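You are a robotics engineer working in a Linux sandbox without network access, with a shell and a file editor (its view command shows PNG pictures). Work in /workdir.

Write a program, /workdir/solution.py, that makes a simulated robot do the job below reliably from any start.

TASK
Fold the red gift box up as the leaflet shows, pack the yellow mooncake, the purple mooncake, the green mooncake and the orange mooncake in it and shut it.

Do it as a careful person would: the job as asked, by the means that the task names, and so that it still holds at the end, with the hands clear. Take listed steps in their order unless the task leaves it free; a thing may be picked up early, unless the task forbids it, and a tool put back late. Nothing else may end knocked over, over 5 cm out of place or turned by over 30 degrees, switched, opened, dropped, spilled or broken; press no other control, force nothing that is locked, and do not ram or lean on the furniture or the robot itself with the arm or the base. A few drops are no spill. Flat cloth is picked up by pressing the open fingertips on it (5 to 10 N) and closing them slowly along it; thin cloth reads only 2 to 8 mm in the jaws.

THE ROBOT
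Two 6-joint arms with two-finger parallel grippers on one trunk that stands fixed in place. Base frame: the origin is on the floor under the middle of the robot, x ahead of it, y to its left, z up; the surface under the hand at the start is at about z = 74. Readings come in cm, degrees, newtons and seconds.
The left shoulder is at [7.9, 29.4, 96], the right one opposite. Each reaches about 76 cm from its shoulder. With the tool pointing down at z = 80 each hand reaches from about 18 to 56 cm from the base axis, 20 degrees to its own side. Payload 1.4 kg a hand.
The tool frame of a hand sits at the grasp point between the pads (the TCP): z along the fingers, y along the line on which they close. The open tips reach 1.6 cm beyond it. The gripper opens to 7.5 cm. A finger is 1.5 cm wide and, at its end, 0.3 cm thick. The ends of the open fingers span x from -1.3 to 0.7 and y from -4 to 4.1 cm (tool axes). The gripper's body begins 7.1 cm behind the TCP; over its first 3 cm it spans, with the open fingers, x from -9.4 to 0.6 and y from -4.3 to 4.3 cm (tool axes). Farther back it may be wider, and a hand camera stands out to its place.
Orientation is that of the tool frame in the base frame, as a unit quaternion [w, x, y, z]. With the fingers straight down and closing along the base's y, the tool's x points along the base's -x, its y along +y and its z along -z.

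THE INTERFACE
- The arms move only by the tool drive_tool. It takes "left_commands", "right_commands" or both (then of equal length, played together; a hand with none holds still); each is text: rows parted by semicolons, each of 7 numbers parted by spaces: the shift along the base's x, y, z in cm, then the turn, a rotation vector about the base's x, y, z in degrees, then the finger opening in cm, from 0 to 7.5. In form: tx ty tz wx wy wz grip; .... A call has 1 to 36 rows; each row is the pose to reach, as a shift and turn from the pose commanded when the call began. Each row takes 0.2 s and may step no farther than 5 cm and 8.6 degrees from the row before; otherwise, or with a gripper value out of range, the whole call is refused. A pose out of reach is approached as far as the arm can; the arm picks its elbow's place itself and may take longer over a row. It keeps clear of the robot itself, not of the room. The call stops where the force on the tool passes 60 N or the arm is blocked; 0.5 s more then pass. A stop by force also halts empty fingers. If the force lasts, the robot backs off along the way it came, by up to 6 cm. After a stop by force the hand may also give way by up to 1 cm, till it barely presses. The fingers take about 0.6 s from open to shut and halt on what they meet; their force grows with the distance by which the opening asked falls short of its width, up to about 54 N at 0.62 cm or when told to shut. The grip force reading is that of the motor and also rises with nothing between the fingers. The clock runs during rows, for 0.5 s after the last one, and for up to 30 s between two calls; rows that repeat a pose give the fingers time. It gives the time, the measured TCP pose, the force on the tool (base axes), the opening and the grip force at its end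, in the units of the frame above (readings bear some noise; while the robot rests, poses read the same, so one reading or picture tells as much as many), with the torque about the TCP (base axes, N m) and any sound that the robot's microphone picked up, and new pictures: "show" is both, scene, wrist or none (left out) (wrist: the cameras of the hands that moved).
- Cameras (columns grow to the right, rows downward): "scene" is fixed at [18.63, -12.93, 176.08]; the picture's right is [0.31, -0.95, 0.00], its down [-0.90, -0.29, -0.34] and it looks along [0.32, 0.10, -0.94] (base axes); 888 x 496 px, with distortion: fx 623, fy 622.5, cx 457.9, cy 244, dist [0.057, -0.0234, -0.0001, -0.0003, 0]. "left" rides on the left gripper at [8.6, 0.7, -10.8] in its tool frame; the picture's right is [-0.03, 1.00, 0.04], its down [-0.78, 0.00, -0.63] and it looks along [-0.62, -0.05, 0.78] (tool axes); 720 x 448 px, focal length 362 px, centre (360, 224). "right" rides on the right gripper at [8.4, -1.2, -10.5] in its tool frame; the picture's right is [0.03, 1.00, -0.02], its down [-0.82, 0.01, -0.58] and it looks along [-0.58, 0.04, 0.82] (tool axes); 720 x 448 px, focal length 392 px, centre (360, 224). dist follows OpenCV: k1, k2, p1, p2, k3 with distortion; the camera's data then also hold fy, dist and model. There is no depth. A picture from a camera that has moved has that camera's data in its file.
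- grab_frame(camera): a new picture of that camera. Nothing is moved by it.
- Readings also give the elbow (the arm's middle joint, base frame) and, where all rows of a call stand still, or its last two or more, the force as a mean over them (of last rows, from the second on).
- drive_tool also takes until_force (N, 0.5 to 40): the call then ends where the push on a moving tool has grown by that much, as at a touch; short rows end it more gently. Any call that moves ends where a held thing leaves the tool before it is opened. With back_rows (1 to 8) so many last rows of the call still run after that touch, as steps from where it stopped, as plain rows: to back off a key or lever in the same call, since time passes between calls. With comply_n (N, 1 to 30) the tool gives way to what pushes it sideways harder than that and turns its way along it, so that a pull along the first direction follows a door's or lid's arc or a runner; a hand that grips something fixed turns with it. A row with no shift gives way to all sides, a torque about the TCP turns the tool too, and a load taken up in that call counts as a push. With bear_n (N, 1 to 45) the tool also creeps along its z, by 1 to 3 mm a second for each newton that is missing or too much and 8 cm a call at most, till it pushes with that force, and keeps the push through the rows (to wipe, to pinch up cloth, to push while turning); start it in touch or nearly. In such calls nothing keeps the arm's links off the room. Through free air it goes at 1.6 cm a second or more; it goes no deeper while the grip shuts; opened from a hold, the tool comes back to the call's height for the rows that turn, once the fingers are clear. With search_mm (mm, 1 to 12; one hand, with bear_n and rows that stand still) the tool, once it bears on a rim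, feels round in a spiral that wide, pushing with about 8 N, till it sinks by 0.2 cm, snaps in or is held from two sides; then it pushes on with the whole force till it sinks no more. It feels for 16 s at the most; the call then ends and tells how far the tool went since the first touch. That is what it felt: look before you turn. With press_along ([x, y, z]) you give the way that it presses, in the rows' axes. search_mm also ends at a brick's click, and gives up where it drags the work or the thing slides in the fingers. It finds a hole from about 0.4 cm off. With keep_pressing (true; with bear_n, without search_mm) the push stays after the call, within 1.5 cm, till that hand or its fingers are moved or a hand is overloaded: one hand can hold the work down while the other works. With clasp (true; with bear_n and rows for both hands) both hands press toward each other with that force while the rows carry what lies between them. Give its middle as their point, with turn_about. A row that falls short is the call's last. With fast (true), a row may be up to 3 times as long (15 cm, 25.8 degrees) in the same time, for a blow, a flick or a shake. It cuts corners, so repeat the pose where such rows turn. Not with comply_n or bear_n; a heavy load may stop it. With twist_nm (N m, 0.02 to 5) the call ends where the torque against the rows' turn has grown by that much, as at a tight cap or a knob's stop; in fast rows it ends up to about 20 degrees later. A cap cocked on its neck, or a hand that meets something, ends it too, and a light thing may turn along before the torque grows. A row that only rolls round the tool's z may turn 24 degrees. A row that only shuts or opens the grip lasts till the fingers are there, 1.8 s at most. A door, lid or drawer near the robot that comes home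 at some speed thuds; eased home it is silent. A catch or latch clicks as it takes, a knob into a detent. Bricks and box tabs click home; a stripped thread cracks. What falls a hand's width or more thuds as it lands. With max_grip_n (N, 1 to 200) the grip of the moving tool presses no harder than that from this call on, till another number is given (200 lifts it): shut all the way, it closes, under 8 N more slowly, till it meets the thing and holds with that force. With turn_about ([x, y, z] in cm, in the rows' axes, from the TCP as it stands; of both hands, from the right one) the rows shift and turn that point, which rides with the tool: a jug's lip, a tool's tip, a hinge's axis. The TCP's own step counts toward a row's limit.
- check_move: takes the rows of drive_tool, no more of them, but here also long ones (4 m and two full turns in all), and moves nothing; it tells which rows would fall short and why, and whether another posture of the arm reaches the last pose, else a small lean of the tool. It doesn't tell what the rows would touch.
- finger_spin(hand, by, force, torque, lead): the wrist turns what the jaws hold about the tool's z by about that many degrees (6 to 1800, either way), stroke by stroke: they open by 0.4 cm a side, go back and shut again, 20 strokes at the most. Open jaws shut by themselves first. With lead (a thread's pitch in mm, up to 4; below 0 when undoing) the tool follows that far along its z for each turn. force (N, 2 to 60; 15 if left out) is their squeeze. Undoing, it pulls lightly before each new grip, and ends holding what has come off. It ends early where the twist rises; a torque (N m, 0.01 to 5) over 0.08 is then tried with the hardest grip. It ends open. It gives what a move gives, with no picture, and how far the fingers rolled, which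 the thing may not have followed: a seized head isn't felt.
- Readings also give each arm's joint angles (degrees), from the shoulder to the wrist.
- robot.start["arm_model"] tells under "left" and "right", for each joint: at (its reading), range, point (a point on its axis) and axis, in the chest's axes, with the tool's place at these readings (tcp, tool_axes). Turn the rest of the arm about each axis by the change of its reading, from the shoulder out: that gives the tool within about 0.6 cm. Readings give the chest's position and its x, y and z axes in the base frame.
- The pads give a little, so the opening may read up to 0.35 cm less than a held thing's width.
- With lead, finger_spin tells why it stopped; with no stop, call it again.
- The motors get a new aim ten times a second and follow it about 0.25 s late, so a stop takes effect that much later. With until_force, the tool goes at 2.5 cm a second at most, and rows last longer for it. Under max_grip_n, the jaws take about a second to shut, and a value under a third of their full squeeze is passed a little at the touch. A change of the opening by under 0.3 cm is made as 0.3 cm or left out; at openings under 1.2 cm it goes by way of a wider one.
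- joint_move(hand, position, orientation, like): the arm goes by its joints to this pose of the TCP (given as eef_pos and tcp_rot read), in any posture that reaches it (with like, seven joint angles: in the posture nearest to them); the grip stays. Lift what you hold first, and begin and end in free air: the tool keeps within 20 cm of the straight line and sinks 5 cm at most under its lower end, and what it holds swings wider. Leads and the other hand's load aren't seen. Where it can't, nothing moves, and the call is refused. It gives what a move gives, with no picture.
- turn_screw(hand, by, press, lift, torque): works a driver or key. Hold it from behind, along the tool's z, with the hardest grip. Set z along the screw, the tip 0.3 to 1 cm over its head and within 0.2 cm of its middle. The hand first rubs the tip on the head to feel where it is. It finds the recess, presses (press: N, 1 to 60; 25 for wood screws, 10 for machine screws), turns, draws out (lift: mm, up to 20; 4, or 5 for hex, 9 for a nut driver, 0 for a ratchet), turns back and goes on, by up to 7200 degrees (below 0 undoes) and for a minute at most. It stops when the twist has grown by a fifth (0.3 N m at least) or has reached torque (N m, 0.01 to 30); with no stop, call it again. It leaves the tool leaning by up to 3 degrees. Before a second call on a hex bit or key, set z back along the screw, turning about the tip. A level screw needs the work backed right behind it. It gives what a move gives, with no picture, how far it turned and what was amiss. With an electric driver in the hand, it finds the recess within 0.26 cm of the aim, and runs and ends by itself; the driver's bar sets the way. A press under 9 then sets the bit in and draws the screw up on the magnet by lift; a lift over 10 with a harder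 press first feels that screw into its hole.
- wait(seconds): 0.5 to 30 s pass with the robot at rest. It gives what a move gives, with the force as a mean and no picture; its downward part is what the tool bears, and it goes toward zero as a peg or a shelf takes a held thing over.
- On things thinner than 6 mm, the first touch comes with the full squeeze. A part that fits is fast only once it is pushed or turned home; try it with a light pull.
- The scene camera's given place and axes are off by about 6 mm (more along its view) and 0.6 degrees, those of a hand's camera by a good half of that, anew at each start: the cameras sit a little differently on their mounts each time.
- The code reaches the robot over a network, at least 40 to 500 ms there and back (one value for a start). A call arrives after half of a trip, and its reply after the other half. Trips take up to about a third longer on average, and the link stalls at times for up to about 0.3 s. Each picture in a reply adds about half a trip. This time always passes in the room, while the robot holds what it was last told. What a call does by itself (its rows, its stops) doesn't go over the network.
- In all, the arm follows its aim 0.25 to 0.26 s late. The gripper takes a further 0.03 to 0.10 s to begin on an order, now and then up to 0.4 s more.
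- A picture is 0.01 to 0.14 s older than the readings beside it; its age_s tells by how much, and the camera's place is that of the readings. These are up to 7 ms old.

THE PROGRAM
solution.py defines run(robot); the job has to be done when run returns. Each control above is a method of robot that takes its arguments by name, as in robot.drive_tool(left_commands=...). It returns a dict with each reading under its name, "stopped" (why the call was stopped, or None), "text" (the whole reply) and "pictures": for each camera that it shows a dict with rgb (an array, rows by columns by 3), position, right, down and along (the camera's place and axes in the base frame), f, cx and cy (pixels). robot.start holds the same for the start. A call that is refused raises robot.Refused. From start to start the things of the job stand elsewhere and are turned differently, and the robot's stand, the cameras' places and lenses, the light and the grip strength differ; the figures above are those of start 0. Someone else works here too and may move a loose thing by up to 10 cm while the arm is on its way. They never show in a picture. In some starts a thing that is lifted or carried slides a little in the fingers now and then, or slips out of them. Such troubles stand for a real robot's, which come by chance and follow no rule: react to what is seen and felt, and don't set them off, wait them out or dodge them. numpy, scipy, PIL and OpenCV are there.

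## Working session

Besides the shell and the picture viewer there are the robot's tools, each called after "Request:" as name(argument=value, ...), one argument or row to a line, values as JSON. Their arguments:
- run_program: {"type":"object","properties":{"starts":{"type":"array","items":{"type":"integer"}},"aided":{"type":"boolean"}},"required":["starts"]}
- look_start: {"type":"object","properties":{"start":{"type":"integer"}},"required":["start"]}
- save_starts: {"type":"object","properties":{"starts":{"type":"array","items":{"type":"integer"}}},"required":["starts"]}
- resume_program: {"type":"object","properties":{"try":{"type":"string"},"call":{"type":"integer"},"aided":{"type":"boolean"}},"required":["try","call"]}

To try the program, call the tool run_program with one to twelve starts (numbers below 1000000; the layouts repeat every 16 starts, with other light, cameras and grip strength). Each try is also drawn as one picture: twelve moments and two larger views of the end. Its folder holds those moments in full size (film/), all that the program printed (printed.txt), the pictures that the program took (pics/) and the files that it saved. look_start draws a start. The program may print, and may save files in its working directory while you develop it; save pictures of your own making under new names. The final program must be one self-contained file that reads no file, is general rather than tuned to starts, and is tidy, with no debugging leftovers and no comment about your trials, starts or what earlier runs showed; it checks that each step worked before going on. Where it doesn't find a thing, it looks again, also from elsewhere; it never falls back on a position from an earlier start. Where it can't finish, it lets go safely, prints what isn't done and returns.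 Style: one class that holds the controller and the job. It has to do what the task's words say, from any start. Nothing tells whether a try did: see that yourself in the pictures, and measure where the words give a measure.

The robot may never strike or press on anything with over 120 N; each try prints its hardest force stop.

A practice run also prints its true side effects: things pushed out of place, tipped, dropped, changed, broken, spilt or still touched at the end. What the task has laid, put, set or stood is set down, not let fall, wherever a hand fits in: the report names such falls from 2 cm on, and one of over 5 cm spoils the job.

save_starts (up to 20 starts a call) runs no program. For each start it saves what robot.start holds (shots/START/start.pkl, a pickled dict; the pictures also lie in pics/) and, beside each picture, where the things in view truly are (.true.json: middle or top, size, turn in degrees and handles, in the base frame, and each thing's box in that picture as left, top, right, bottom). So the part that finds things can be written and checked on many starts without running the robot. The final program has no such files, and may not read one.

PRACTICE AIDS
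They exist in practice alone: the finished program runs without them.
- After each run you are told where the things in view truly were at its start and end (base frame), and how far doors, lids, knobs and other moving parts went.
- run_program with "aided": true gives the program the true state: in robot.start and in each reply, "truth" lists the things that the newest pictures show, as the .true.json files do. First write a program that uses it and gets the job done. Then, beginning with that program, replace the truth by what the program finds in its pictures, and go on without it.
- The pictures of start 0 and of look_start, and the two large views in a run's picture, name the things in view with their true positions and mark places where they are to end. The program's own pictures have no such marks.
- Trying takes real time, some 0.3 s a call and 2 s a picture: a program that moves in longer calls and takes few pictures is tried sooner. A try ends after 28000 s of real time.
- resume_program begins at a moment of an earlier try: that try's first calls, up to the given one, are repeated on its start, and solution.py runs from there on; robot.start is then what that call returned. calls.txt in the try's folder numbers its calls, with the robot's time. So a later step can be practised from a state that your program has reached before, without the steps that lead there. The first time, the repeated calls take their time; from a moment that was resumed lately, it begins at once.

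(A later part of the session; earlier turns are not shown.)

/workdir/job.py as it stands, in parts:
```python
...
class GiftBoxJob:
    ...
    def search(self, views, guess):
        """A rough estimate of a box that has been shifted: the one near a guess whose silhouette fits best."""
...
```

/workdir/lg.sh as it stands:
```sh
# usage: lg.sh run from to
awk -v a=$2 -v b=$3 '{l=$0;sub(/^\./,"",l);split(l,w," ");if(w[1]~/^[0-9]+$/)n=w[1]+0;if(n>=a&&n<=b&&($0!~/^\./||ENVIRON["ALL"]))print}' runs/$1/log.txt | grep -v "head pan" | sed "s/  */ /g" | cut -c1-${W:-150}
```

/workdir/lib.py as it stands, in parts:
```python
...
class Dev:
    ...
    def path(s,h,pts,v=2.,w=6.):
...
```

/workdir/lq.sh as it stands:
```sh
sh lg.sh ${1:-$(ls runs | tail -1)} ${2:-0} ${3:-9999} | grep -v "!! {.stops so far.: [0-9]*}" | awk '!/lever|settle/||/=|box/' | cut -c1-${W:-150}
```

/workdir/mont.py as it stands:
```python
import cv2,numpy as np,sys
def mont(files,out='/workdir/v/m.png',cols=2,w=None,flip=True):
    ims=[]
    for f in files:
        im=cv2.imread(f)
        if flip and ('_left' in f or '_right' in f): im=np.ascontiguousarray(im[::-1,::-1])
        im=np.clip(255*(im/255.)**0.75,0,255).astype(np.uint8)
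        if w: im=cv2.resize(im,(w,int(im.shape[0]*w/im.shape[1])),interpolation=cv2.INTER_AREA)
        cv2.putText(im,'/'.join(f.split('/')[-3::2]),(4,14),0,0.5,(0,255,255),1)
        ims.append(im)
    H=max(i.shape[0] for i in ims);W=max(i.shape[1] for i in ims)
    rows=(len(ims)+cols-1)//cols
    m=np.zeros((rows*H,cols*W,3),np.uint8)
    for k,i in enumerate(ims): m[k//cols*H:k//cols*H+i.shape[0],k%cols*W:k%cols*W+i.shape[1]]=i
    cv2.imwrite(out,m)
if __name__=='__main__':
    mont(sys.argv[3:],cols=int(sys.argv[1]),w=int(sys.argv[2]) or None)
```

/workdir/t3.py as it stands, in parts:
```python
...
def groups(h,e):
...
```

```bash
cd /workdir && cat dev.py | cut -c1-220; ls runs/158_start200 | head -40; ls runs/158_start200/film runs/158_start200/pics | head -60
```

```text
from job import *
import pickle,time,os,sys,traceback,shutil
np.set_printoptions(suppress=True,linewidth=220,precision=1)
def fm(v): return ','.join('%.1f'%x for x in v)
def ab(n): return ''.join(x[0] for x in n.split()) if n!='lid' else 'lid'
class Spy:
    def __init__(s,robot,job): s.robot=robot;s.job=job;s.start=robot.start;s.Refused=robot.Refused
    def __getattr__(s,n):
        f=getattr(s.robot,n)
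        def g(**k):
            s.job.n+=1;r=f(**k);s.job.note(r);return r
        return g
class Dev(GiftBoxJob):
    def __init__(s,robot):
        s.n=0;s.T={};s.fresh={};s.f=open('log.txt','w');s.nobs=0
        super().__init__(Spy(robot,s));s.note(robot.start);shutil.copy('/workdir/job.py','job_used.py')
    def log(s,*a): print(*a,file=s.f,flush=True)
    def note(s,r):
        for e in r.get('truth') or []:
            n=e['name'].replace('red gift box ','');s.T[n]=e;s.fresh[n]=s.n
        ex={k:v for k,v in r.items() if not k.startswith(('left_','right_','chest','stopped in','head')) and 'allow a turn' not in k and k not in('text','t','truth','pictures','arm_model') and v}
        if ex: s.log('   !!',ex)
        elif re.search('click|thud|crack|sound|heard',r.get('text','')): s.log('   !! snd',re.findall('.{0,30}(?:click|thud|crack).{0,30}',r['text']))
    def tru(s,since,changed=False):
        o=[];last=s.__dict__.setdefault('last',{})
        for n,e in s.T.items():
            if s.fresh[n]<since: continue
            if 'now' in e: v='%s=%.0f'%(ab(n),e['now']);key=np.array([e['now']/2.])
            elif n=='red gift box': v='box(%.1f %.1f %.1f %d t%d)'%(*e['centre'],e['yaw']+90,e['tilt']);key=np.r_[np.array(e['centre'])*4,e['yaw']/1.5,e['tilt']/1.5]
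            elif 'cake' in n and 'red gift box' in s.T and np.linalg.norm(np.subtract(e['centre'],s.T['red gift box']['centre']))<8 and n.split()[0] not in [c[0] for c in s.carried.values()]:
                b=s.T['red gift box'];p=np.subtract(e['centre'],b['centre'])@turn(Z*(b['yaw']+90));v='%s[%.1f %.1f %.1f]'%(n[:3],*p);key=np.r_[p*1.5,0,0]
            elif 'cake' in n: v='%s(%.1f %.1f %.1f %d t%d)'%(n[:3],*e['centre'],e['yaw'],e['tilt']);key=np.r_[np.array(e['centre'])*4,e['yaw']/2,e['tilt']/2]
            else: continue
            if n not in last or np.abs(key-last[n]).max()>=1:
                if n in last or 'now' not in e or abs(e['now'])>2: o.append(v)
                last[n]=key
        return ' '.join(o)
    def play(s,hand,rws,**k):
        rows={hand:rws}
        who=[f.name for f in traceback.extract_stack() if f.name not in('play','move','<lambda>')][-1];info=[]
        for h,R in rows.items():
            ob=s.obstacles(h);c=np.min([s.clearance(h,m,g,ob,0 if who=='travel' else 9) for m,g,_ in R[::2]+R[-1:]],0);M=np.array([m for m,_,_ in R])
            lim=''.join(str(i+1) for i in np.flatnonzero(((M<=LOWEST+.01)|(M>=HIGHEST-.01)).any(0)))
            info.append(' '.join('%s:%.1f'%(n,v) for n,v in zip(('arm','card','table','trunk','leaf'),c) if v<(.5 if n!='card' or who=='travel' else -9))+(' LIM'+lim if lim else ''))
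        try: super().play(hand,rws,**k)
        finally:
            for h,i in zip(rows,info):
                open('joints.txt','a').write(' '.join(map(str,[s.n,who,h,*s.aim[h].round(2),*s.motors(h).round(2),*s.drag[h].round(2),*s.push[h].round(1)]))+'\n')
                p=s.tip(h)[0];e=p-s.tip(h,s.aim[h])[0];t=s.tru(s.n);dull=who=='tap' and not t or who in('travel','let_up','hold_down') and not i and not t and np.abs(e).max()<1.3
                s.log('%s%3d %s'%('.' if dull else ' ',s.n,who[:9]),h[0],fm(p),'e',fm(e),'w%.1f'%s.width(h)+(' g%.1f'%s.reading[h+'_gripper_force'] if who=='pick' else ''),'F%.1f'%np.linalg.norm(s.push[h]) if who=='follo
    def view(s,*a):
        v=super().view(*a);t=s.tru(s.n)
        if t: s.log(' %3d view'%s.n,t)
        return v
    def observe(s,*cams,views=(),**kw):
        n0=s.n;views=list(views)+[s.view(c) for c in cams];t=time.process_time()
        pickle.dump(dict(state=s.state.copy(),doubt=s.doubt.copy(),T={k:v for k,v in s.T.items() if s.fresh[k]>=n0},reading={k:v for k,v in s.reading.items() if k!='pictures'},cakes=s.cakes,red_level=s.red_level,
            views=[(v.camera,dict(v.picture,rgb=cv2.imencode('.jpg',v.picture['rgb'],[1,97,cv2.IMWRITE_JPEG_SAMPLING_FACTOR,cv2.IMWRITE_JPEG_SAMPLING_FACTOR_444])[1])) for v in views]),open('obs%03d.pkl'%s.n,'wb'))
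        r=super().observe(views=views,**kw);b=s.T.get('red gift box');sd=np.sqrt(np.diag(s.doubt))
        d=s.state[:4]-(np.r_[b['centre'][:2],b['centre'][2]-.15,b['yaw']+90] if b else 0)
        s.log(' %3d OBS %s %.2f'%(s.n,''.join(v.camera[0] for v in views),r),fm(d),*['%s=%.0f%s%s'%(ab(n),s.angle(n),'?' if sd[i]>4 else '','(%.0f)'%s.T[n]['now'] if s.fresh.get(n,-1)>=n0 and abs(s.T[n]['now']-s.angle(n)
        s.mark()
        return r
    def go(s,steps,resume=None):
        if resume:
            d=pickle.load(open('/workdir/runs/%s/at%03d.pkl'%resume,'rb'));d.pop('T');d.pop('fresh');s.__dict__.update(d)
            s.adrift=set(SIDE)
        for st in steps:
            s.log('==',st,'from call',s.n,'t',s.reading['t'])
            try: exec(st,dict(globals(),s=s))
            except Exception: s.log('EXC',repr(sys.exc_info()[1]),[(f.name,f.lineno) for f in traceback.extract_tb(sys.exc_info()[2])][2:]);break
            s.mark()
        s.last={};s.log('END',s.n,'t%d'%s.reading['t'],s.tru(0))
    def refind(s):
        s.log('NOTE refind',s.n);super().refind()
    def mark(s):
        pickle.dump({k:v for k,v in s.__dict__.items() if k not in('robot','f','reading')},open('at%03d.pkl'%s.n,'wb'))
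    def measure(s,view,place,*a):
        r=super().measure(view,place,*a);T=[(np.linalg.norm(place[:2]-e['centre'][:2]),k,e) for k,e in s.T.items() if 'cake' in k]
        if T: d,k,e=min(T,key=lambda t:t[0]);s.log(' %3d MEAS'%s.n,k[:3],'d%.1f'%d,'%.2f err %s y%.0f sz%.1f h%d'%(r.score,fm(r.place[:2]-e['centre'][:2]),wrap(r.place[3]-e['yaw'],90),r.size-e['size'][0],r.hue) if r else
        return r
    def lies_at(s,*a):
        r=super().lies_at(*a)
        if not r: s.log('NOTE not in box',s.n)
        return r
    def until(s,aim,done,action,*a):
        k=[]
        def act():
            s.log('--',aim,s.n,'AGAIN%d'%len(k) if k else '');s.mark();k.append(1)
            try: return action()
            except Unfinished as e: s.log('NOTE',s.n,str(e)[:90]);raise
        super().until(aim,done,act,*a)
    def wall(s,h,tag):
        o,t,i=[s.T[h+' '+n]['now'] for n in SIDE_WALL]
        s.log('  W',tag,'w%.2f'%s.width(h),o,t,'Y%.3f'%(9.8+6.3*cos(o)+.7*cos(o+t)+6.4*cos(o+t+i)),'z%.3f'%(6.3*sin(o)+.7*sin(o+t)+6.4*sin(o+t+i)-.15*abs(cos(o+t+i))),s.T[h+' back ear']['now'],s.T['red gift box']['tilt']
    def dwell(s,*a):
        super().dwell(*a);f=sys._getframe(1)
        if f.f_code.co_name=='seat_tabs' and s.T: s.wall(f.f_locals['hand'],fm(s.push[f.f_locals['hand']]))
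    def snap(s,h,name,target,half=40):
        v=s.view(h);P=s.frame(h)[0]+s.frame(h)[1]@target;px=project(v.picture,s.camera_pose(s.state,v),P)
        im=cv2.getRectSubPix(v.picture['rgb'],(3*half,2*half),tuple(map(float,px)))
        cv2.imwrite(name+'.png',cv2.resize(im,(600,400),interpolation=cv2.INTER_CUBIC)[...,::-1])
ALL='s.survey();s.make_room();s.fold_end_walls();s.fold_ears();s.fold_side_walls();s.pack_cakes();s.fold_lid_flaps();s.close_box()'
def _tap(s,h,o):
    r=GiftBoxJob.tap(s,h,o);s.__dict__.setdefault('taps',[]).append('%.3f:%.2f/%.1f'%(o,s.width(h),s.reading[h+'_gripper_force']));return r
def _nip(s,h):
    s.taps=[];r=GiftBoxJob.nip(s,h);s.log(' %3d TAPS'%s.n,h[0],'%.2f'%s.cake_size,*s.taps);return r
Dev.tap=_tap;Dev.nip=_nip
at000.pkl
at003.pkl
at005.pkl
at007.pkl
at009.pkl
at014.pkl
at016.pkl
at018.pkl
at020.pkl
at024.pkl
at048.pkl
at082.pkl
at137.pkl
at175.pkl
at178.pkl
at207.pkl
at222.pkl
at247.pkl
at263.pkl
at266.pkl
at297.pkl
at313.pkl
at316.pkl
at341.pkl
at357.pkl
at360.pkl
at390.pkl
at403.pkl
at404.pkl
at419.pkl
at430.pkl
at443.pkl
at446.pkl
at449.pkl
at462.pkl
at465.pkl
at468.pkl
at495.pkl
at498.pkl
calls.txt
runs/158_start200/film:
00_0s.png
01_59s.png
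02_101s.png
03_209s.png
04_383s.png
05_479s.png
06_579s.png
07_666s.png
08_802s.png
09_953s.png
10_1020s.png
11_1061s.png

runs/158_start200/pics:
000_left.json
000_left.png
000_right.json
000_right.png
000_scene.json
000_scene.png
004_left.json
004_left.png
006_left.json
006_left.png
008_left.json
008_left.png
011_left.json
011_left.png
014_left.json
014_left.png
018_right.json
018_right.png
020_right.json
020_right.png
023_right.json
023_right.png
025_right.json
025_right.png
028_right.json
028_right.png
030_scene.json
030_scene.png
031_scene.json
031_scene.png
033_left.json
033_left.png
034_scene.json
034_scene.png
037_right.json
037_right.png
039_right.json
039_right.png
040_scene.json
040_scene.png
043_right.json
043_right.png
044_scene.json
044_scene.png
046_left.json
```

```bash
cd /workdir && W=170 sh lq.sh 158_start200 258 500 | grep -v "travel" | head -110
```

```text
NOTE refind 258
 263 OBS lrs 0.95 -0.2,-0.2,0.5,-0.8 liw=31 0.4s
 263 OBS lrs 0.95 -0.2,-0.2,0.5,-0.8 liw=31 0.4s
 266 OBS rs 0.96 -0.2,-0.2,0.5,-0.8 liw=31 0.0s
-- fold the back wall 266 AGAIN1
 276 lever r 19.2,10.8,-1.1 e -0.8,-0.1,-1.3 w7.1 box(40.2 -3.6 73.8 10 t0)
 288 lever r 18.9,10.6,-1.6 e -1.1,-0.6,-1.5 w5.9 box(40.1 -3.9 73.8 10 t0)
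 290 lever r 19.8,10.1,1.3 e -0.2,-0.3,-1.2 w5.2 box(39.4 -4.7 73.8 10 t0)
 292 lever r 15.7,13.1,0.6 e -4.3,2.0,-0.9 w5.2 box(36.8 -6.7 73.8 8 t0)
 293 lever r 19.7,11.5,2.4 e -0.3,0.4,0.9 w7.5 box(39.3 -4.1 73.8 9 t0)
 297 OBS rs 0.93 0.6,-0.2,0.5,-0.2 liw=30 0.3s
 301 lift_back r 19.5,10.0,1.0 e 0.4,-0.1,-0.3 w0.1 leaf:-2.3 LIM3 
 302 squeeze r 19.7,10.2,1.3 e 0.5,0.1,-0.0 w0.0 LIM3 
NOTE 302 the right hand has missed the card
 303 let_go l -2.2,4.4,7.4 e 0.4,0.3,0.0 w2.6 box(39.0 -5.1 73.8 11 t0)
 305 let_go r 19.1,12.1,8.8 e 0.1,-0.3,0.3 w2.6 LIM3 
NOTE refind 308
 313 OBS lrs 0.95 -0.2,-0.1,0.4,-0.3 liw=30 0.4s
 313 OBS lrs 0.95 -0.2,-0.1,0.5,-0.3 liw=30 0.4s
 316 OBS rs 0.95 -0.2,-0.2,0.4,-0.3 liw=30 0.0s
-- fold the back wall 316 AGAIN2
 332 lever r 19.0,10.6,-1.4 e -1.0,-0.3,-1.5 w5.9 box(38.8 -5.4 73.8 10 t0)
 334 lever r 19.3,9.7,1.0 e -0.7,-0.7,-1.5 w5.2 box(38.1 -6.1 73.8 11 t0)
 336 lever r 16.4,12.5,0.5 e -3.6,1.5,-1.0 w5.3 box(36.3 -7.7 73.8 8 t0)
 337 lever r 19.8,11.2,2.3 e -0.2,0.1,0.8 w7.5 box(38.1 -5.3 73.8 9 t0)
 341 OBS rs 0.93 0.3,-0.2,0.4,-0.4 liw=29 0.3s
 345 lift_back r 19.3,10.1,1.4 e 0.1,-0.0,0.1 w1.9 leaf:-3.0 
 346 squeeze r 19.2,10.1,1.3 e -0.0,-0.0,-0.1 w0.0 
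NOTE 346 the right hand has missed the card
 347 let_go l -2.0,4.4,7.5 e 0.6,0.3,0.2 w2.6 box(38.0 -6.2 73.8 11 t0)
 349 let_go r 18.5,12.2,8.6 e -0.0,-0.1,0.3 w2.6 leaf:0.4 
NOTE refind 352
 357 OBS lrs 0.94 -0.2,-0.2,0.4,-1.0 liw=31 0.4s
 357 OBS lrs 0.94 -0.2,-0.2,0.4,-1.0 liw=30 0.5s
 360 OBS rs 0.94 -0.2,-0.1,0.4,-1.0 liw=30 0.0s
-- fold the back wall 360 AGAIN3
 377 lever r 19.0,10.5,-1.7 e -1.0,-0.4,-1.7 w6.5 box(37.7 -6.4 73.8 11 t0)
 383 lever r 19.0,9.3,0.9 e -1.0,-0.8,-1.6 w5.3 box(36.9 -7.3 73.8 11 t0) rlw=5
 385 lever r 16.2,12.4,0.5 e -3.8,1.6,-1.0 w5.4 box(34.8 -8.9 73.8 8 t0)
 386 lever r 19.8,10.8,2.3 e -0.2,-0.0,0.8 w7.5 box(37.0 -6.2 73.8 10 t0)
 390 OBS rs 0.91 0.2,-0.1,0.4,-1.1 liw=29 rlw=5 0.2s
 394 lift_back r 19.8,11.1,1.5 e 0.6,1.0,0.1 w2.2 leaf:-4.1 box(37.5 -5.9 73.8 14 t0) rlw=11
 395 squeeze r 19.8,11.0,1.7 e 0.6,0.9,0.4 w0.4 rlw=20 lid=2
 396 lift_back r 16.8,10.4,6.5 e -0.4,0.2,-0.8 w0.2 leaf:0.2 rlw=41 lid=7 bw=17
 397 lift_back r 12.2,10.7,10.1 e -0.1,0.5,-1.5 w0.2 rlw=47 lid=1 bw=47
 398 lift_back r 5.9,11.0,11.4 e -0.2,0.8,-1.6 w0.2 LIM4 box(36.9 -6.4 73.8 10 t0) rlw=57 lid=-5 bw=73
 400 lift_back r 10.9,15.2,13.4 e 0.2,0.1,0.1 w3.0 LIM4 rlw=31 bw=29
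 403 OBS rs 0.90 -0.2,-0.3,0.4,-0.7 bw=29 liw=29 rlw=33 0.4s
 404 let_go l -1.3,4.9,7.5 e 0.4,-0.1,0.4 w2.6 box(36.2 -7.2 73.8 10 t0)
-- slide the box into reach 404 
 407 take_flap r 15.0,11.2,6.8 e -0.1,0.1,0.1 w4.0 leaf:-2.5 
 412 squeeze r 15.0,11.0,6.6 e -0.1,-0.1,-0.1 w0.2 leaf:-0.7 rlw=34
 413 slide_box r 15.0,11.0,6.6 e -0.1,-0.1,-0.1 w0.2 leaf:-0.7 
 414 slide_box r 21.8,3.0,6.9 e 0.2,-0.1,0.3 w0.2 leaf:-0.5 box(42.0 3.3 73.9 5 t0)
 415 slide_box r 15.4,11.0,6.9 e 0.4,-0.0,0.3 w0.2 box(42.6 3.5 73.8 4 t0)
 416 leave_fla r 13.8,16.0,9.7 e 0.2,0.0,0.2 w3.0 rlw=32
 419 OBS rs 0.96 0.3,-0.2,0.4,-0.4 bw=30 liw=28 rlw=33 0.2s
-- fold the back wall 419 
 421 hold_down l -3.3,3.8,-0.6 e -0.3,0.8,-0.9 w0.0 box(43.1 3.3 73.8 4 t0)
 423 push_back r 14.6,9.0,2.2 e 0.6,1.0,0.1 w3.0 leaf:-1.4 box(43.4 3.8 73.8 8 t0) rlw=34
 424 push_back r 7.5,9.3,4.1 e 2.3,2.4,-1.1 w1.1 box(42.6 4.1 73.8 -2 t0) rlw=32 rbe=45 bw=51
 426 push_back r 11.4,9.3,2.2 e 0.4,2.1,-1.2 w0.5 box(43.0 4.9 73.8 -2 t0) rlw=40 rbe=34 bw=21
 427 push_back r 11.2,17.7,3.7 e -1.2,-2.6,-0.5 w0.2 leaf:-3.5 LIM3 box(43.2 -1.5 75.0 -8 t6) rlw=44 rbe=24 lid=2 lfe=5 low=5 bw=6 fw=3
 430 OBS rs 0.93 -0.0,0.1,0.4,-0.5 bw=18 liw=28 rbe=0(21) rlw=33 0.2s
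-- fold the back wall 430 AGAIN1
 431 let_go l -4.8,6.5,7.1 e 0.6,-0.1,0.4 w2.6 box(43.8 1.6 73.8 10 t0)
 436 push_back r 13.8,8.0,2.2 e -0.2,0.0,0.1 w3.0 leaf:-2.3 rbe=25 lid=-0
 437 push_back r 8.2,9.3,5.5 e 3.0,2.3,0.3 w0.4 LIM3 box(42.7 1.2 73.8 2 t0) rlw=34 rbe=22 lid=-42 bw=58
 439 push_back r 12.0,9.6,3.5 e 1.1,2.5,0.1 w0.4 LIM3 box(43.1 1.9 73.8 2 t0) lid=-21 bw=31
 440 push_back r 11.5,18.4,4.5 e -1.5,-2.2,-1.0 w0.4 leaf:-3.5 LIM3 box(45.0 -4.7 74.1 -5 t3) lid=-28 fw=3
 443 OBS rs 0.18 -3.2,2.2,0.4,-10.5 bw=63?(18) liw=28? rbe=0(22) rlw=33? 2.6s
NOTE refind 443
 446 OBS rs 0.66 0.1,-0.3,0.4,-1.5 bw=4(18) liw=28? rbe=0(22) rlw=33? 5.0s
 446 OBS rs 0.12 -10.9,-1.2,0.4,-41.8 bw=63?(18) liw=28? rbe=0(22) rlw=33? 5.0s
 449 OBS rs 0.52 0.2,-0.4,0.4,-1.6 bw=5(18) liw=25 rbe=0(22) rlw=47 3.5s
-- fold the back wall 449 AGAIN2
 450 let_go l -5.8,8.1,7.5 e 0.4,-0.2,0.6 w2.6 box(46.6 -1.1 73.8 20 t0)
 455 push_back r 13.9,8.1,2.2 e -0.1,0.1,0.1 w3.0 leaf:-3.4 rbe=28 lid=-22
 456 push_back r 7.7,9.3,6.3 e 2.5,2.4,1.1 w0.3 LIM3 box(45.5 -1.0 73.8 12 t0) rlw=36 rbe=22 lid=-58 bw=70
 458 push_back r 11.2,9.2,3.6 e 0.3,2.2,0.2 w0.3 LIM3 box(45.7 0.9 73.8 6 t0) rlw=33 lid=-17 bw=30
 459 push_back r 10.1,16.0,4.4 e -2.0,-4.2,-1.1 w0.3 leaf:-4.7 LIM3 box(48.0 -3.6 73.9 0 t0) rlw=29 lid=-28 bw=37
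 462 OBS rs 0.46 -0.4,3.1,0.4,5.4 bw=63?(31) liw=25? rbe=0(22) rlw=47? 2.6s
NOTE refind 462
 465 OBS rs 0.65 -0.1,-0.2,0.4,-0.4 bw=9(31) lid=-3 liw=25? rbe=0(22) rlw=47? 4.9s
 465 OBS rs 0.10 -11.2,3.0,0.4,-39.1 bw=63?(31) liw=25? rbe=0(22) rlw=47? 4.4s
 468 OBS rs 0.55 0.1,-0.4,0.4,-0.2 bw=11(31) lid=-5(-31) liw=22(28) rbe=0(22) rlw=47? 3.5s
-- fold the back wall 468 AGAIN3
 469 let_go l -1.7,5.0,7.5 e 0.5,-0.1,0.4 w2.6 box(46.6 -2.7 73.8 15 t0)
 474 push_back r 13.9,8.1,2.1 e -0.1,0.1,0.0 w3.0 leaf:-5.7 
 475 push_back r 7.1,8.8,5.2 e 1.9,1.9,0.0 w0.9 leaf:-0.8 LIM3 box(46.2 -2.6 73.8 8 t0) rbe=52 bw=66
 477 push_back r 9.1,7.9,1.5 e -1.9,0.8,-1.9 w0.6 leaf:0.3 LIM3 box(48.1 -1.4 73.8 10 t0) rbe=47 bw=51
 478 push_back r 8.8,15.3,3.1 e -1.2,-3.5,-0.4 w0.3 leaf:-7.2 LIM3 box(48.5 -4.5 73.8 -10 t0) rbe=28 bw=27
 !! {'right hand out of reach, approached as far as the arm can': 'row 8 (row 8: joint 3 at its end (1 is at the shoulder); short by 1.0 cm and 3.0 degrees)'}
 !! {'right hand out of reach, approached as far as the arm can': 'row 2 (row 2: joint 3 at its end (1 is at the shoulder); short by 0.5 cm and 2.0 degrees)'}
 !! {'right hand out of reach, approached as far as the arm can': 'row 1 (row 1: joint 3, 4 at its end (1 is at the shoulder); short by 0.3 cm and 1.0 degrees)'}
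 !! {'right hand out of reach, approached as far as the arm can': 'row 1 (row 1: joint 3, 4 at its end (1 is at the shoulder); short by 1.0 cm and 4.0 degrees)'}
NOTE 482 the right hand was stopped: row 1 (row 1: joint 3, 4 at its end (1 is at the shoulder); sh
 483 let_go l -1.6,2.2,7.7 e 0.3,-0.2,0.6 w2.6 box(46.8 -3.8 73.8 2 t0)
 !! {'right hand out of reach, approached as far as the arm can': "row 5 (row 5: the arm can't take that pose from this posture; short by 1.1 cm and 1.0 degrees)"}
 486 let_go r 5.5,11.5,21.7 e 0.1,0.5,1.1 w7.5 LIM3 
NOTE refind 490
 495 OBS lrs 0.68 -0.1,-0.4,0.4,-1.3 bw=14 lid=-8 liw=28 rbe=0(28) rlw=50 8.3s
 495 OBS lrs 0.10 -9.3,1.6,0.4,-14.7 bw=50? lid=-5 liw=22?(28) rbe=0(28) rlw=47? 7.6s
 498 OBS rs 0.65 -0.0,-0.4,0.4,-1.4 bw=15(32) lid=-10(-32) liw=29 rbe=0(28) rlw=49(42) 0.4s
EXC Unfinished('I could not fold the back wall') [('fold_end_walls', 2002), ('bend', 1938), ('until', 92), ('until', 1919)]
END 498 t1061 box(46.8 -3.8 73.8 2 t0) yel(23.2 -68.2 74.9 114 t0) gre(-6.8 -62.4 74.9 -22 t0) ora(4.3 -59.7 74.9 1 t0) rlw=42 rbe=28 lid=-32 bw=32 liw=28 pur(11.6 -70.9 
```

```bash
cd /workdir && python3 mont.py 3 600 runs/158_start200/film/0[045678]_*.png
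```

```text
(no output)
```

View /workdir/v/m.png

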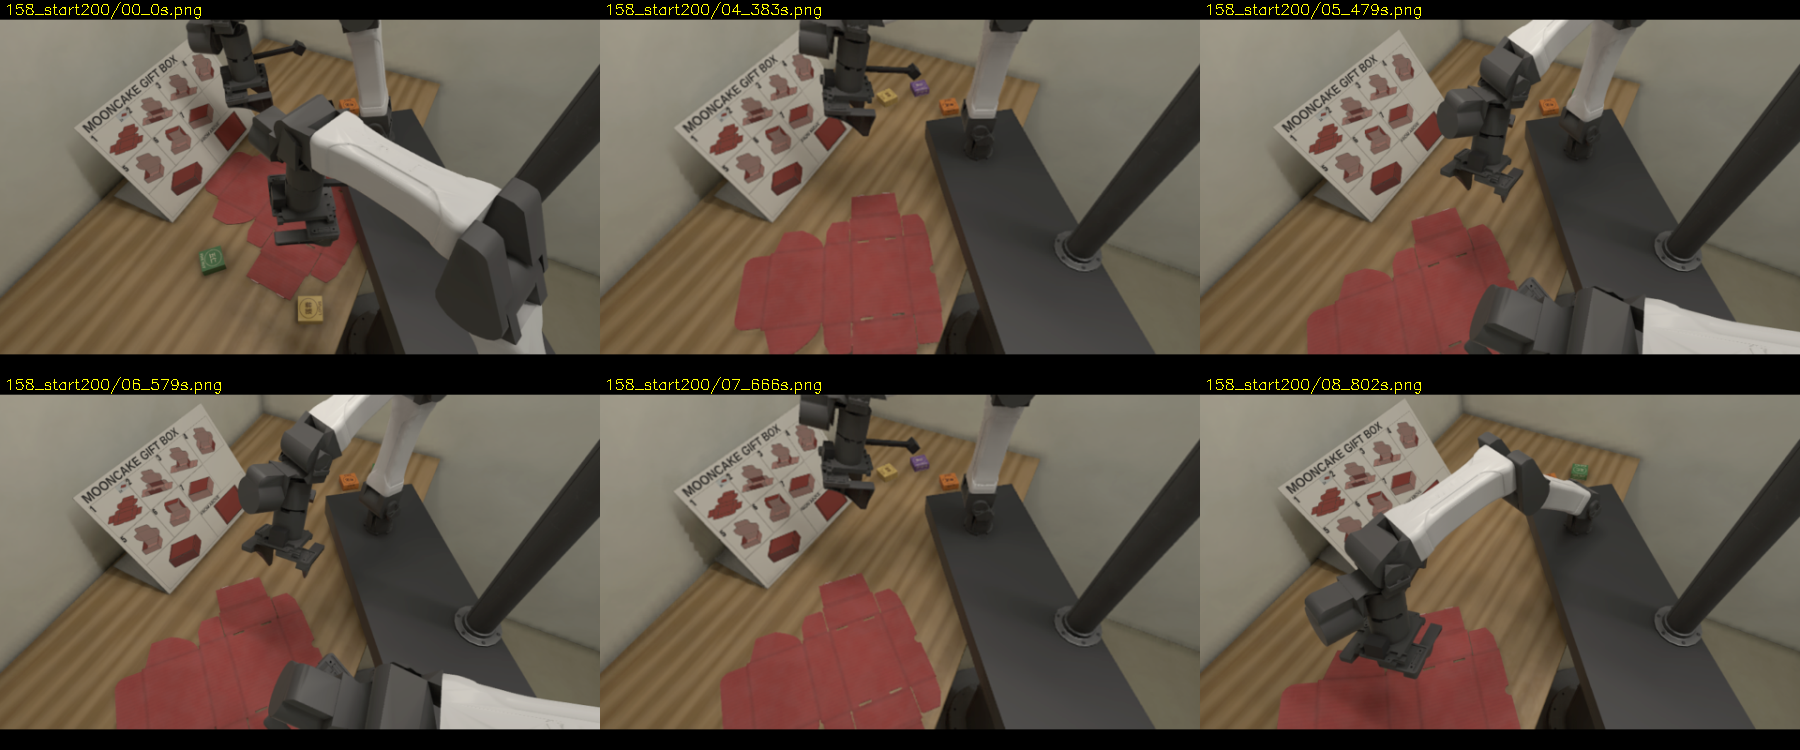

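```bash
cd /workdir && sh lg.sh 158_start200 222 252 | cut -c1-150; echo ----; sh lg.sh 158_start216 225 262 | cut -c1-150 | head -40; cat t20.py | cut -c1-200
```

```text
 222 OBS ls 0.93 0.1,-0.2,0.5,-0.8 liw=30? 0.1s
-- fold the back wall 222 
 223 travel l -2.4,37.2,22.9 e -0.3,0.1,0.0 w7.5 leaf:-1.5 
 225 lever r 20.0,11.5,1.3 e 0.0,-0.0,-0.0 w7.0 
 226 lever r 20.3,11.0,0.9 e 0.3,1.0,0.8 w7.0 
 227 lever r 19.3,10.9,-0.3 e -0.7,-0.1,-0.6 w7.0 
 228 lever r 19.3,10.9,-0.4 e -0.7,-0.1,-0.6 w7.0 
 229 lever r 19.3,10.9,-0.5 e -0.7,-0.0,-0.7 w7.0 
 230 lever r 19.1,10.9,-0.9 e -0.9,-0.1,-1.1 w7.0 
 231 lever r 19.0,10.9,-1.1 e -1.0,-0.1,-1.2 w7.0 
 232 lever r 19.0,11.0,-1.1 e -1.0,0.0,-1.2 w7.0 
 233 lever r 19.1,10.9,-1.1 e -0.9,-0.1,-1.1 w7.0 
 234 lever r 19.1,11.0,-1.0 e -0.9,0.0,-1.0 w7.0 
 235 lever r 19.1,10.8,-1.0 e -0.9,-0.1,-1.0 w6.7 
 236 lever r 19.1,10.8,-1.0 e -0.9,-0.1,-1.0 w6.3 
 237 lever r 19.0,10.7,-1.0 e -1.0,-0.2,-1.0 w6.0 box(40.9 -2.4 73.8 10 t0)
 238 lever r 19.1,10.7,-1.0 e -0.9,-0.3,-1.0 w5.8 
 239 lever r 19.0,10.6,-1.0 e -1.0,-0.4,-1.0 w5.5 
 240 lever r 20.3,10.2,1.8 e 0.3,-0.6,-0.6 w5.3 LIM3 box(40.3 -3.0 73.8 11 t0)
 242 lever r 17.0,12.5,1.2 e -3.0,1.0,-0.2 w5.3 LIM3 box(38.5 -4.5 73.8 8 t0)
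 243 lever r 20.2,11.6,3.1 e 0.2,0.1,1.7 w7.5 box(40.6 -2.2 73.8 9 t0)
 244 lever r 20.3,13.4,8.3 e 0.1,-0.2,0.2 w7.5 
 247 OBS rs 0.91 0.9,0.1,0.5,-0.6 liw=30 0.3s
 248 travel r 19.5,15.0,5.2 e 0.4,0.0,0.4 w4.5 leaf:-1.1 LIM3 
 249 travel l -1.1,2.9,4.1 e -0.1,-0.1,-0.2 w0.0 leaf:-1.2 low=0
 251 lift_back r 19.4,10.0,1.1 e 0.3,-0.1,-0.3 w0.4 leaf:-1.7 LIM3 
 252 squeeze r 19.4,10.2,1.1 e 0.2,0.1,-0.3 w0.0 LIM3 
NOTE 252 the right hand has missed the card
----
 225 settle r 20.3,11.6,1.5 e 0.3,0.1,0.2 w7.0 
 226 settle r 20.0,11.4,1.3 e 0.0,-0.2,0.0 w7.0 
 227 settle r 20.1,11.7,1.3 e 0.1,0.2,-0.0 w7.0 
 228 settle r 20.0,11.6,1.3 e 0.0,0.0,-0.0 w7.0 
 229 lever r 20.1,11.1,0.7 e 0.1,1.1,0.6 w7.0 
 230 lever r 19.3,11.1,-0.4 e -0.7,0.0,-0.7 w7.0 
 231 lever r 19.2,11.1,-0.5 e -0.8,-0.0,-0.7 w7.0 
 232 lever r 19.1,11.0,-0.7 e -0.9,-0.1,-0.9 w7.0 
 233 lever r 19.0,11.1,-0.9 e -1.0,-0.0,-1.1 w7.0 
 234 lever r 19.0,11.1,-1.1 e -1.0,-0.0,-1.2 w7.0 
 235 lever r 19.0,11.2,-1.1 e -1.0,0.1,-1.2 w7.0 
 236 lever r 19.0,11.1,-1.1 e -1.0,0.0,-1.2 w7.0 
 237 lever r 19.0,10.9,-1.1 e -1.0,-0.2,-1.2 w6.7 
 238 lever r 19.0,11.0,-1.1 e -1.0,-0.2,-1.2 w6.7 
 239 lever r 19.0,10.8,-1.1 e -1.0,-0.4,-1.1 w6.3 
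 240 lever r 19.0,10.7,-1.1 e -1.0,-0.6,-1.1 w5.9 
 241 lever r 19.1,10.9,-1.1 e -0.9,-0.7,-1.1 w5.9 
 242 lever r 19.1,10.8,-1.1 e -0.9,-0.8,-1.1 w5.6 
 243 lever r 19.1,10.7,-1.1 e -0.9,-1.0,-1.0 w5.6 
 244 lever r 19.1,10.6,-1.1 e -0.9,-1.1,-1.0 w5.6 
 245 lever r 19.1,10.6,-1.1 e -0.9,-1.2,-1.0 w5.6 
 246 lever r 19.1,10.5,-1.0 e -0.9,-1.2,-1.0 w5.3 
 247 lever r 20.6,9.8,1.5 e 0.6,-1.2,-0.8 w5.2 
 249 lever r 19.7,10.4,0.9 e -0.3,-1.3,-0.5 w5.3 
 250 lever r 20.4,11.6,2.9 e 0.4,-0.0,1.6 w7.5 
 251 lever r 20.3,13.8,7.6 e -0.1,0.1,-0.3 w7.5 
 254 OBS rs 0.94 0.7,-0.1,0.3,-0.9 liw=29 0.3s
 255 travel r 19.7,14.7,5.6 e 0.6,-0.3,0.8 w4.5 leaf:-1.7 LIM3 
 256 travel l -1.0,2.8,4.1 e 0.0,-0.2,-0.2 w0.0 leaf:-1.2 
 258 lift_back r 19.0,10.0,1.1 e -0.2,-0.1,-0.3 w0.4 leaf:-2.3 
 259 squeeze r 18.9,10.1,1.0 e -0.3,-0.0,-0.4 w0.0 
NOTE 259 the right hand has missed the card
 260 let_go l -2.3,4.3,7.3 e 0.5,0.1,0.1 w2.6 
 261 travel l -4.1,37.5,22.7 e -0.3,0.0,-0.3 w7.5 leaf:-1.5 
 262 let_go r 18.4,12.2,8.1 e 0.1,-0.1,0.2 w2.6 
from t23 import *
def one(i):
    T=tr.truth(i);b=T['red gift box'];s=Sim((*b['centre'][:2],b['centre'][2]-.15,wrap(b['yaw']+90)))
    s.leaflet=pickle.load(open('leaf.pkl','rb'))[i];s.leaflet[2]=s.state[2]
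    s.table_front=s.on_table(s.obstacles('left')[0].data)[:,0].min()+2
    o='%d '%i
    try: s.fold_end_walls();s.fold_ears();s.fold_side_walls();s.fold_lid_flaps();s.close_box()
    except Unfinished as e: o+='EXC %s '%e
    if len(sys.argv)==2: print(s.state[:4],[w for w in s.warn if "leaf" in w])
    return o+str(s.B)+summary(s)
for l in Pool(2).map(one,list(map(int,sys.argv[1:])) or range(16),1): print(l[:700])
```

```bash
cd /workdir && n=$(grep -n "fold the back wall" runs/158_start205/log.txt | head -1 | cut -d: -f1); sed -n "$n,+36p" runs/158_start205/log.txt | cut -c1-150; grep -n "^--\|NOTE" runs/158_start216/log.txt | head -40 | cut -c1-120
```

```text
-- fold the back wall 144 
.145 travel l 6.9,22.1,22.4 e 0.0,0.1,0.1 w7.5   
.146 travel r 20.0,11.1,4.2 e 0.0,-0.4,-0.1 w7.0   
 147 lever r 19.9,11.3,1.1 e -0.1,-0.3,-0.2 w7.0   
 148 settle r 19.8,11.3,1.1 e -0.2,-0.2,-0.1 w7.0   
 149 settle r 20.0,11.4,1.2 e 0.0,-0.1,-0.1 w7.0   
 150 settle r 20.1,11.4,1.3 e 0.1,-0.1,0.0 w7.0   
 151 settle r 20.0,11.5,1.3 e 0.0,-0.0,-0.0 w7.0   
 152 lever r 20.3,10.9,0.4 e 0.3,0.9,0.2 w7.0   
 153 lever r 19.6,11.2,-0.3 e -0.4,0.3,-0.5 w7.0   
 154 lever r 19.6,11.2,-0.4 e -0.4,0.3,-0.6 w6.9   
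 155 lever r 19.5,11.2,-0.5 e -0.5,0.4,-0.7 w6.9   
 156 lever r 19.5,11.3,-0.5 e -0.5,0.4,-0.7 w6.7   
 157 lever r 19.5,11.4,-0.5 e -0.5,0.6,-0.7 w6.4   
 158 lever r 19.5,11.5,-0.5 e -0.5,0.3,-0.7 w6.4   
 159 lever r 19.3,11.5,-0.9 e -0.7,0.3,-1.0 w6.4   
 160 lever r 19.3,11.5,-0.9 e -0.7,0.4,-1.0 w6.2   
 161 lever r 19.3,11.6,-1.1 e -0.7,0.4,-1.2 w6.2   
 162 lever r 19.3,11.7,-1.1 e -0.7,0.4,-1.2 w6.2   
 163 lever r 19.3,11.7,-1.1 e -0.7,0.4,-1.1 w6.2   
 164 lever r 19.3,11.6,-1.1 e -0.7,0.4,-1.1 w6.2   
 165 lever r 19.3,11.6,-1.1 e -0.7,0.4,-1.1 w6.2   
 166 lever r 19.5,10.5,1.6 e -0.5,0.3,-1.0 w5.6   LIM3 rlw=54
 168 lever r 19.6,11.7,1.3 e -0.4,0.7,-0.2 w5.6   LIM3 rlw=28
 169 lever r 20.6,11.4,3.5 e 0.6,0.4,1.9 w7.5   LIM3 
 170 lever r 20.9,13.7,8.8 e 0.2,0.3,0.3 w7.5   LIM3 
.171 travel r 11.9,18.9,15.3 e -0.1,0.2,-0.0 w7.5   
 173 OBS rs 0.96 0.2,0.1,-0.3,0.9 rlw=29 0.2s
.174 travel r 19.7,15.1,5.1 e 0.5,0.1,0.2 w4.5   
.175 travel l -3.3,3.4,4.1 e -0.3,0.4,-0.2 w0.0   
.176 hold_down l -3.8,3.8,-0.1 e -0.8,0.8,-0.4 w0.0   
 177 lift_back r 19.2,10.2,1.5 e -0.0,0.1,0.1 w2.1   rlw=32
 178 squeeze r 19.3,10.3,1.4 e 0.1,0.2,0.0 w0.2   rlw=42
 179 lift_back r 17.4,10.2,6.9 e 0.3,-0.0,-0.4 w0.2   bw=23 lid=4
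 180 lift_back r 12.7,10.1,11.6 e 0.3,-0.1,0.0 w0.2   bw=56 lid=-2
 181 lift_back r 6.2,10.3,13.2 e 0.1,0.1,0.2 w0.2   LIM4 bw=86 lid=-7
 183 lift_back r 10.9,15.0,13.6 e 0.2,0.0,0.3 w3.0   LIM4 box(31.5 10.3 75.1 12 t0) bw=41 rlw=29
40:-- move the orange mooncake aside 48 
41:-- move the purple mooncake aside 48 
80:-- move the yellow mooncake aside 85 
135:-- move the green mooncake aside 139 
174:-- slide the box into reach 177 
175:-- fold the left inner wall 177 
216:-- fold the back wall 221 
253:NOTE 259 the right hand has missed the card
260:NOTE refind 265
267:-- fold the back wall 273 AGAIN1
305:NOTE 310 the right hand has missed the card
318:NOTE refind 316
328:-- fold the back wall 324 AGAIN2
413:-- slide the box into reach 370 
441:-- fold the back wall 385 
462:-- fold the front wall 397 
463:-- fold the right inner wall 397 
569:-- fold the front wall 455 
597:-- slide the box into reach 470 
629:-- fold the left front ear 487 
686:-- fold the left back ear 520 
719:-- slide the box into reach 538 
747:-- fold the right front ear 553 
806:-- fold the right back ear 587 
840:-- lock the right wall 605 
844:-- fold the right outer wall 608 
970:-- lock the left wall 677 
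974:-- slide the box into reach 680 
1004:-- fold the left outer wall 696 
1113:-- pack the yellow mooncake 756 
1201:-- pack the purple mooncake 803 
1288:-- pack the green mooncake 850 
1396:-- pack the orange mooncake 907 
1483:-- fold the tuck flap 953 
1528:-- fold the left lid wing 980 
1529:-- fold the left lid wing 980 
1575:-- fold the right lid wing 1008 
1576:-- fold the right lid wing 1008 
1577:-- slide the box into reach 1008 
1666:-- tuck the lid in 1060 
```

```bash
cd /workdir && cat > t54.py <<'EOF'
import glob,re,os,numpy as np
rows=[]
for d in sorted(glob.glob('runs/1[3-5]*')):
    if not os.path.exists(d+'/log.txt'): continue
    L=open(d+'/log.txt').read().split('\n');box=None;i=0
    while i<len(L):
        l=L[i];m=re.search(r'box\(([-\d.]+) ([-\d.]+) [-\d.]+ ([-\d]+)',l)
        if m: box=tuple(map(float,m.groups()))
        m=re.match(r'[ .]+(\d+) lever (\w) ([-\d.]+),',l)
        if m:
            j=i;blk=[]
            while j<len(L) and re.search('lever|settle|!!',L[j]): blk.append(L[j]);j+=1
            lv=[b for b in blk if ' lever ' in b]
            P=[tuple(map(float,re.search(r'lever \w (\S+)',b)[1].split(','))) for b in lv]
            wing=P[0][0]>10;h=m[2];key=h+('lw' if wing else 'iw')
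            a=[float(x) for b in blk for x in re.findall(key+r'=([-\d]+)',b)]
            k=1 if h=='l' else -1;c,s=np.cos(np.radians(box[2])),np.sin(np.radians(box[2]))
            w=np.array([box[0]+c*P[0][0]-s*k*P[0][1]-7.9,box[1]+s*P[0][0]+c*k*P[0][1]-29.4*k])
            if len(P)>3: rows.append((d[5:],int(d.split('start')[1].split('_')[0])%16,key,round(np.hypot(*w)),round(k*(np.degrees(np.arctan2(w[1],w[0]))-box[2])),P[1][1],P[1][2],len(lv),max(a,default=0)))
            i=j;continue
        i+=1
W=[r for r in rows if 'lw' in r[2]]
print(len(W),sum(r[-1]<30 for r in W),len(rows)-len(W),sum(r[-1]<30 for r in rows if r not in W))
for r in sorted(W,key=lambda r:r[3])[-45:]: print(*r)
print([r for r in rows if r[-1]<30 and r[1]!=8])
EOF
python3 t54.py | cut -c1-900
```

```text
Traceback (most recent call last):
  File "/workdir/t54.py", line 17, in <module>
    k=1 if h=='l' else -1;c,s=np.cos(np.radians(box[2])),np.sin(np.radians(box[2]))
                                                ~~~^^^
TypeError: 'NoneType' object is not subscriptable
```

```bash
cd /workdir && sed -i 's/^        if m:$/        if m and box:/' t54.py && python3 t54.py | cut -c1-900
```

```text
54 12 98 5
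137_start78 14 llw 48 -23 11.1 0.5 18 57.0
141_start92 12 rlw 48 -14 11.1 0.4 20 53.0
158_start206 14 llw 48 -23 11.2 0.5 19 54.0
132_start55 7 llw 49 -15 11.2 0.5 18 58.0
137_start71 7 llw 49 -15 11.2 0.5 19 58.0
158_start215 7 llw 49 -15 11.0 0.5 19 55.0
140_start65 1 llw 50 1 10.9 0.5 22 56.0
150_start97 1 llw 50 1 11.0 0.6 24 20.0
132_start36 4 llw 51 -20 10.8 0.4 19 60.0
132_start49 1 llw 51 -1 11.1 0.7 22 57.0
137_start65 1 llw 51 2 11.3 0.5 24 52.0
141_start84 4 llw 51 -20 10.8 0.5 19 53.0
158_start212 4 llw 51 -20 11.1 0.4 19 57.0
132_start34 2 rlw 52 -17 10.9 0.4 21 52.0
132_start43 11 llw 52 -20 10.9 0.6 19 52.0
137_start66 2 rlw 52 -17 10.9 0.4 21 51.0
141_start91 11 llw 52 -20 11.1 0.5 19 56.0
141_start95 15 llw 52 -24 10.6 0.5 18 57.0
132_start32 0 llw 54 -15 10.7 0.6 22 52.0
150_start80 0 llw 54 -15 10.7 0.4 22 51.0
158_start200 8 rlw 54 -6 10.7 0.2 21 5.0
158_start208 0 llw 54 -15 11.2 0.4 20 54.0
137_start67 3 rlw 55 -11 11.2 0.5 19 57.0
141_start83 3 rlw 55 -11 11.1 0.4 19 59.0
158_start211 3 rlw 55 -11 11.1 0.5 19 21.0
132_start37 5 llw 56 -15 10.5 0.3 21 51.0
141_start85 5 llw 56 -15 10.9 0.5 21 54.0
158_start200 8 rlw 56 -7 10.8 0.2 19 0
158_start216 8 rlw 56 -11 10.8 0.2 22 0
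158_start216 8 rlw 56 -11 10.8 0.1 23 20.0
132_start45 13 rlw 57 -23 10.7 0.5 20 48.0
141_start8 8 rlw 57 -14 10.8 0.6 19 48.0
141_start93 13 rlw 57 -22 10.8 0.6 19 50.0
150_start93 13 rlw 57 -22 10.9 0.5 19 53.0
158_start200 8 rlw 57 -9 10.8 0.3 21 0
158_start205 13 rlw 57 -23 10.9 0.4 19 54.0
158_start216 8 rlw 57 -11 11.1 0.7 23 0
158_start221 13 rlw 57 -23 10.8 0.4 19 49.0
140_start8 8 rlw 58 -9 10.7 0.7 23 0
140_start8 8 rlw 58 -9 10.7 0.3 22 51.0
141_start24 8 rlw 58 -10 10.9 0.6 21 49.0
150_start24 8 rlw 58 -10 10.8 0.6 22 53.0
150_start40 8 rlw 58 -10 11.0 0.6 23 48.0
158_start200 8 rlw 58 -10 11.0 0.9 19 0
150_start8 8 rlw 59 -9 10.8 0.8 24 15.0
[('132_start37', 5, 'liw', 38, -15, 18.2, 0.9, 14, 0), ('132_start37', 5, 'liw', 38, -15, 18.2, 0.8, 15, 0), ('133_start54', 6, 'riw', 34, -37, 10.1, -0.0, 30, 0), ('133_start54', 6, 'riw', 34, -37, 10.1, -0.0, 27, 0), ('134_start54', 6, 'liw', 37, -9, 17.6, 0.8, 16, 0), ('150_start102', 6, 'llw', 47, -30, 10.9, 0.5, 19, 24.0), ('150_start97', 1, 'llw', 50, 1, 11.0, 0.6, 24, 20.0), ('158_start211', 3, 'rlw', 55, -11, 11.1, 0.5, 19, 21.0)]
```

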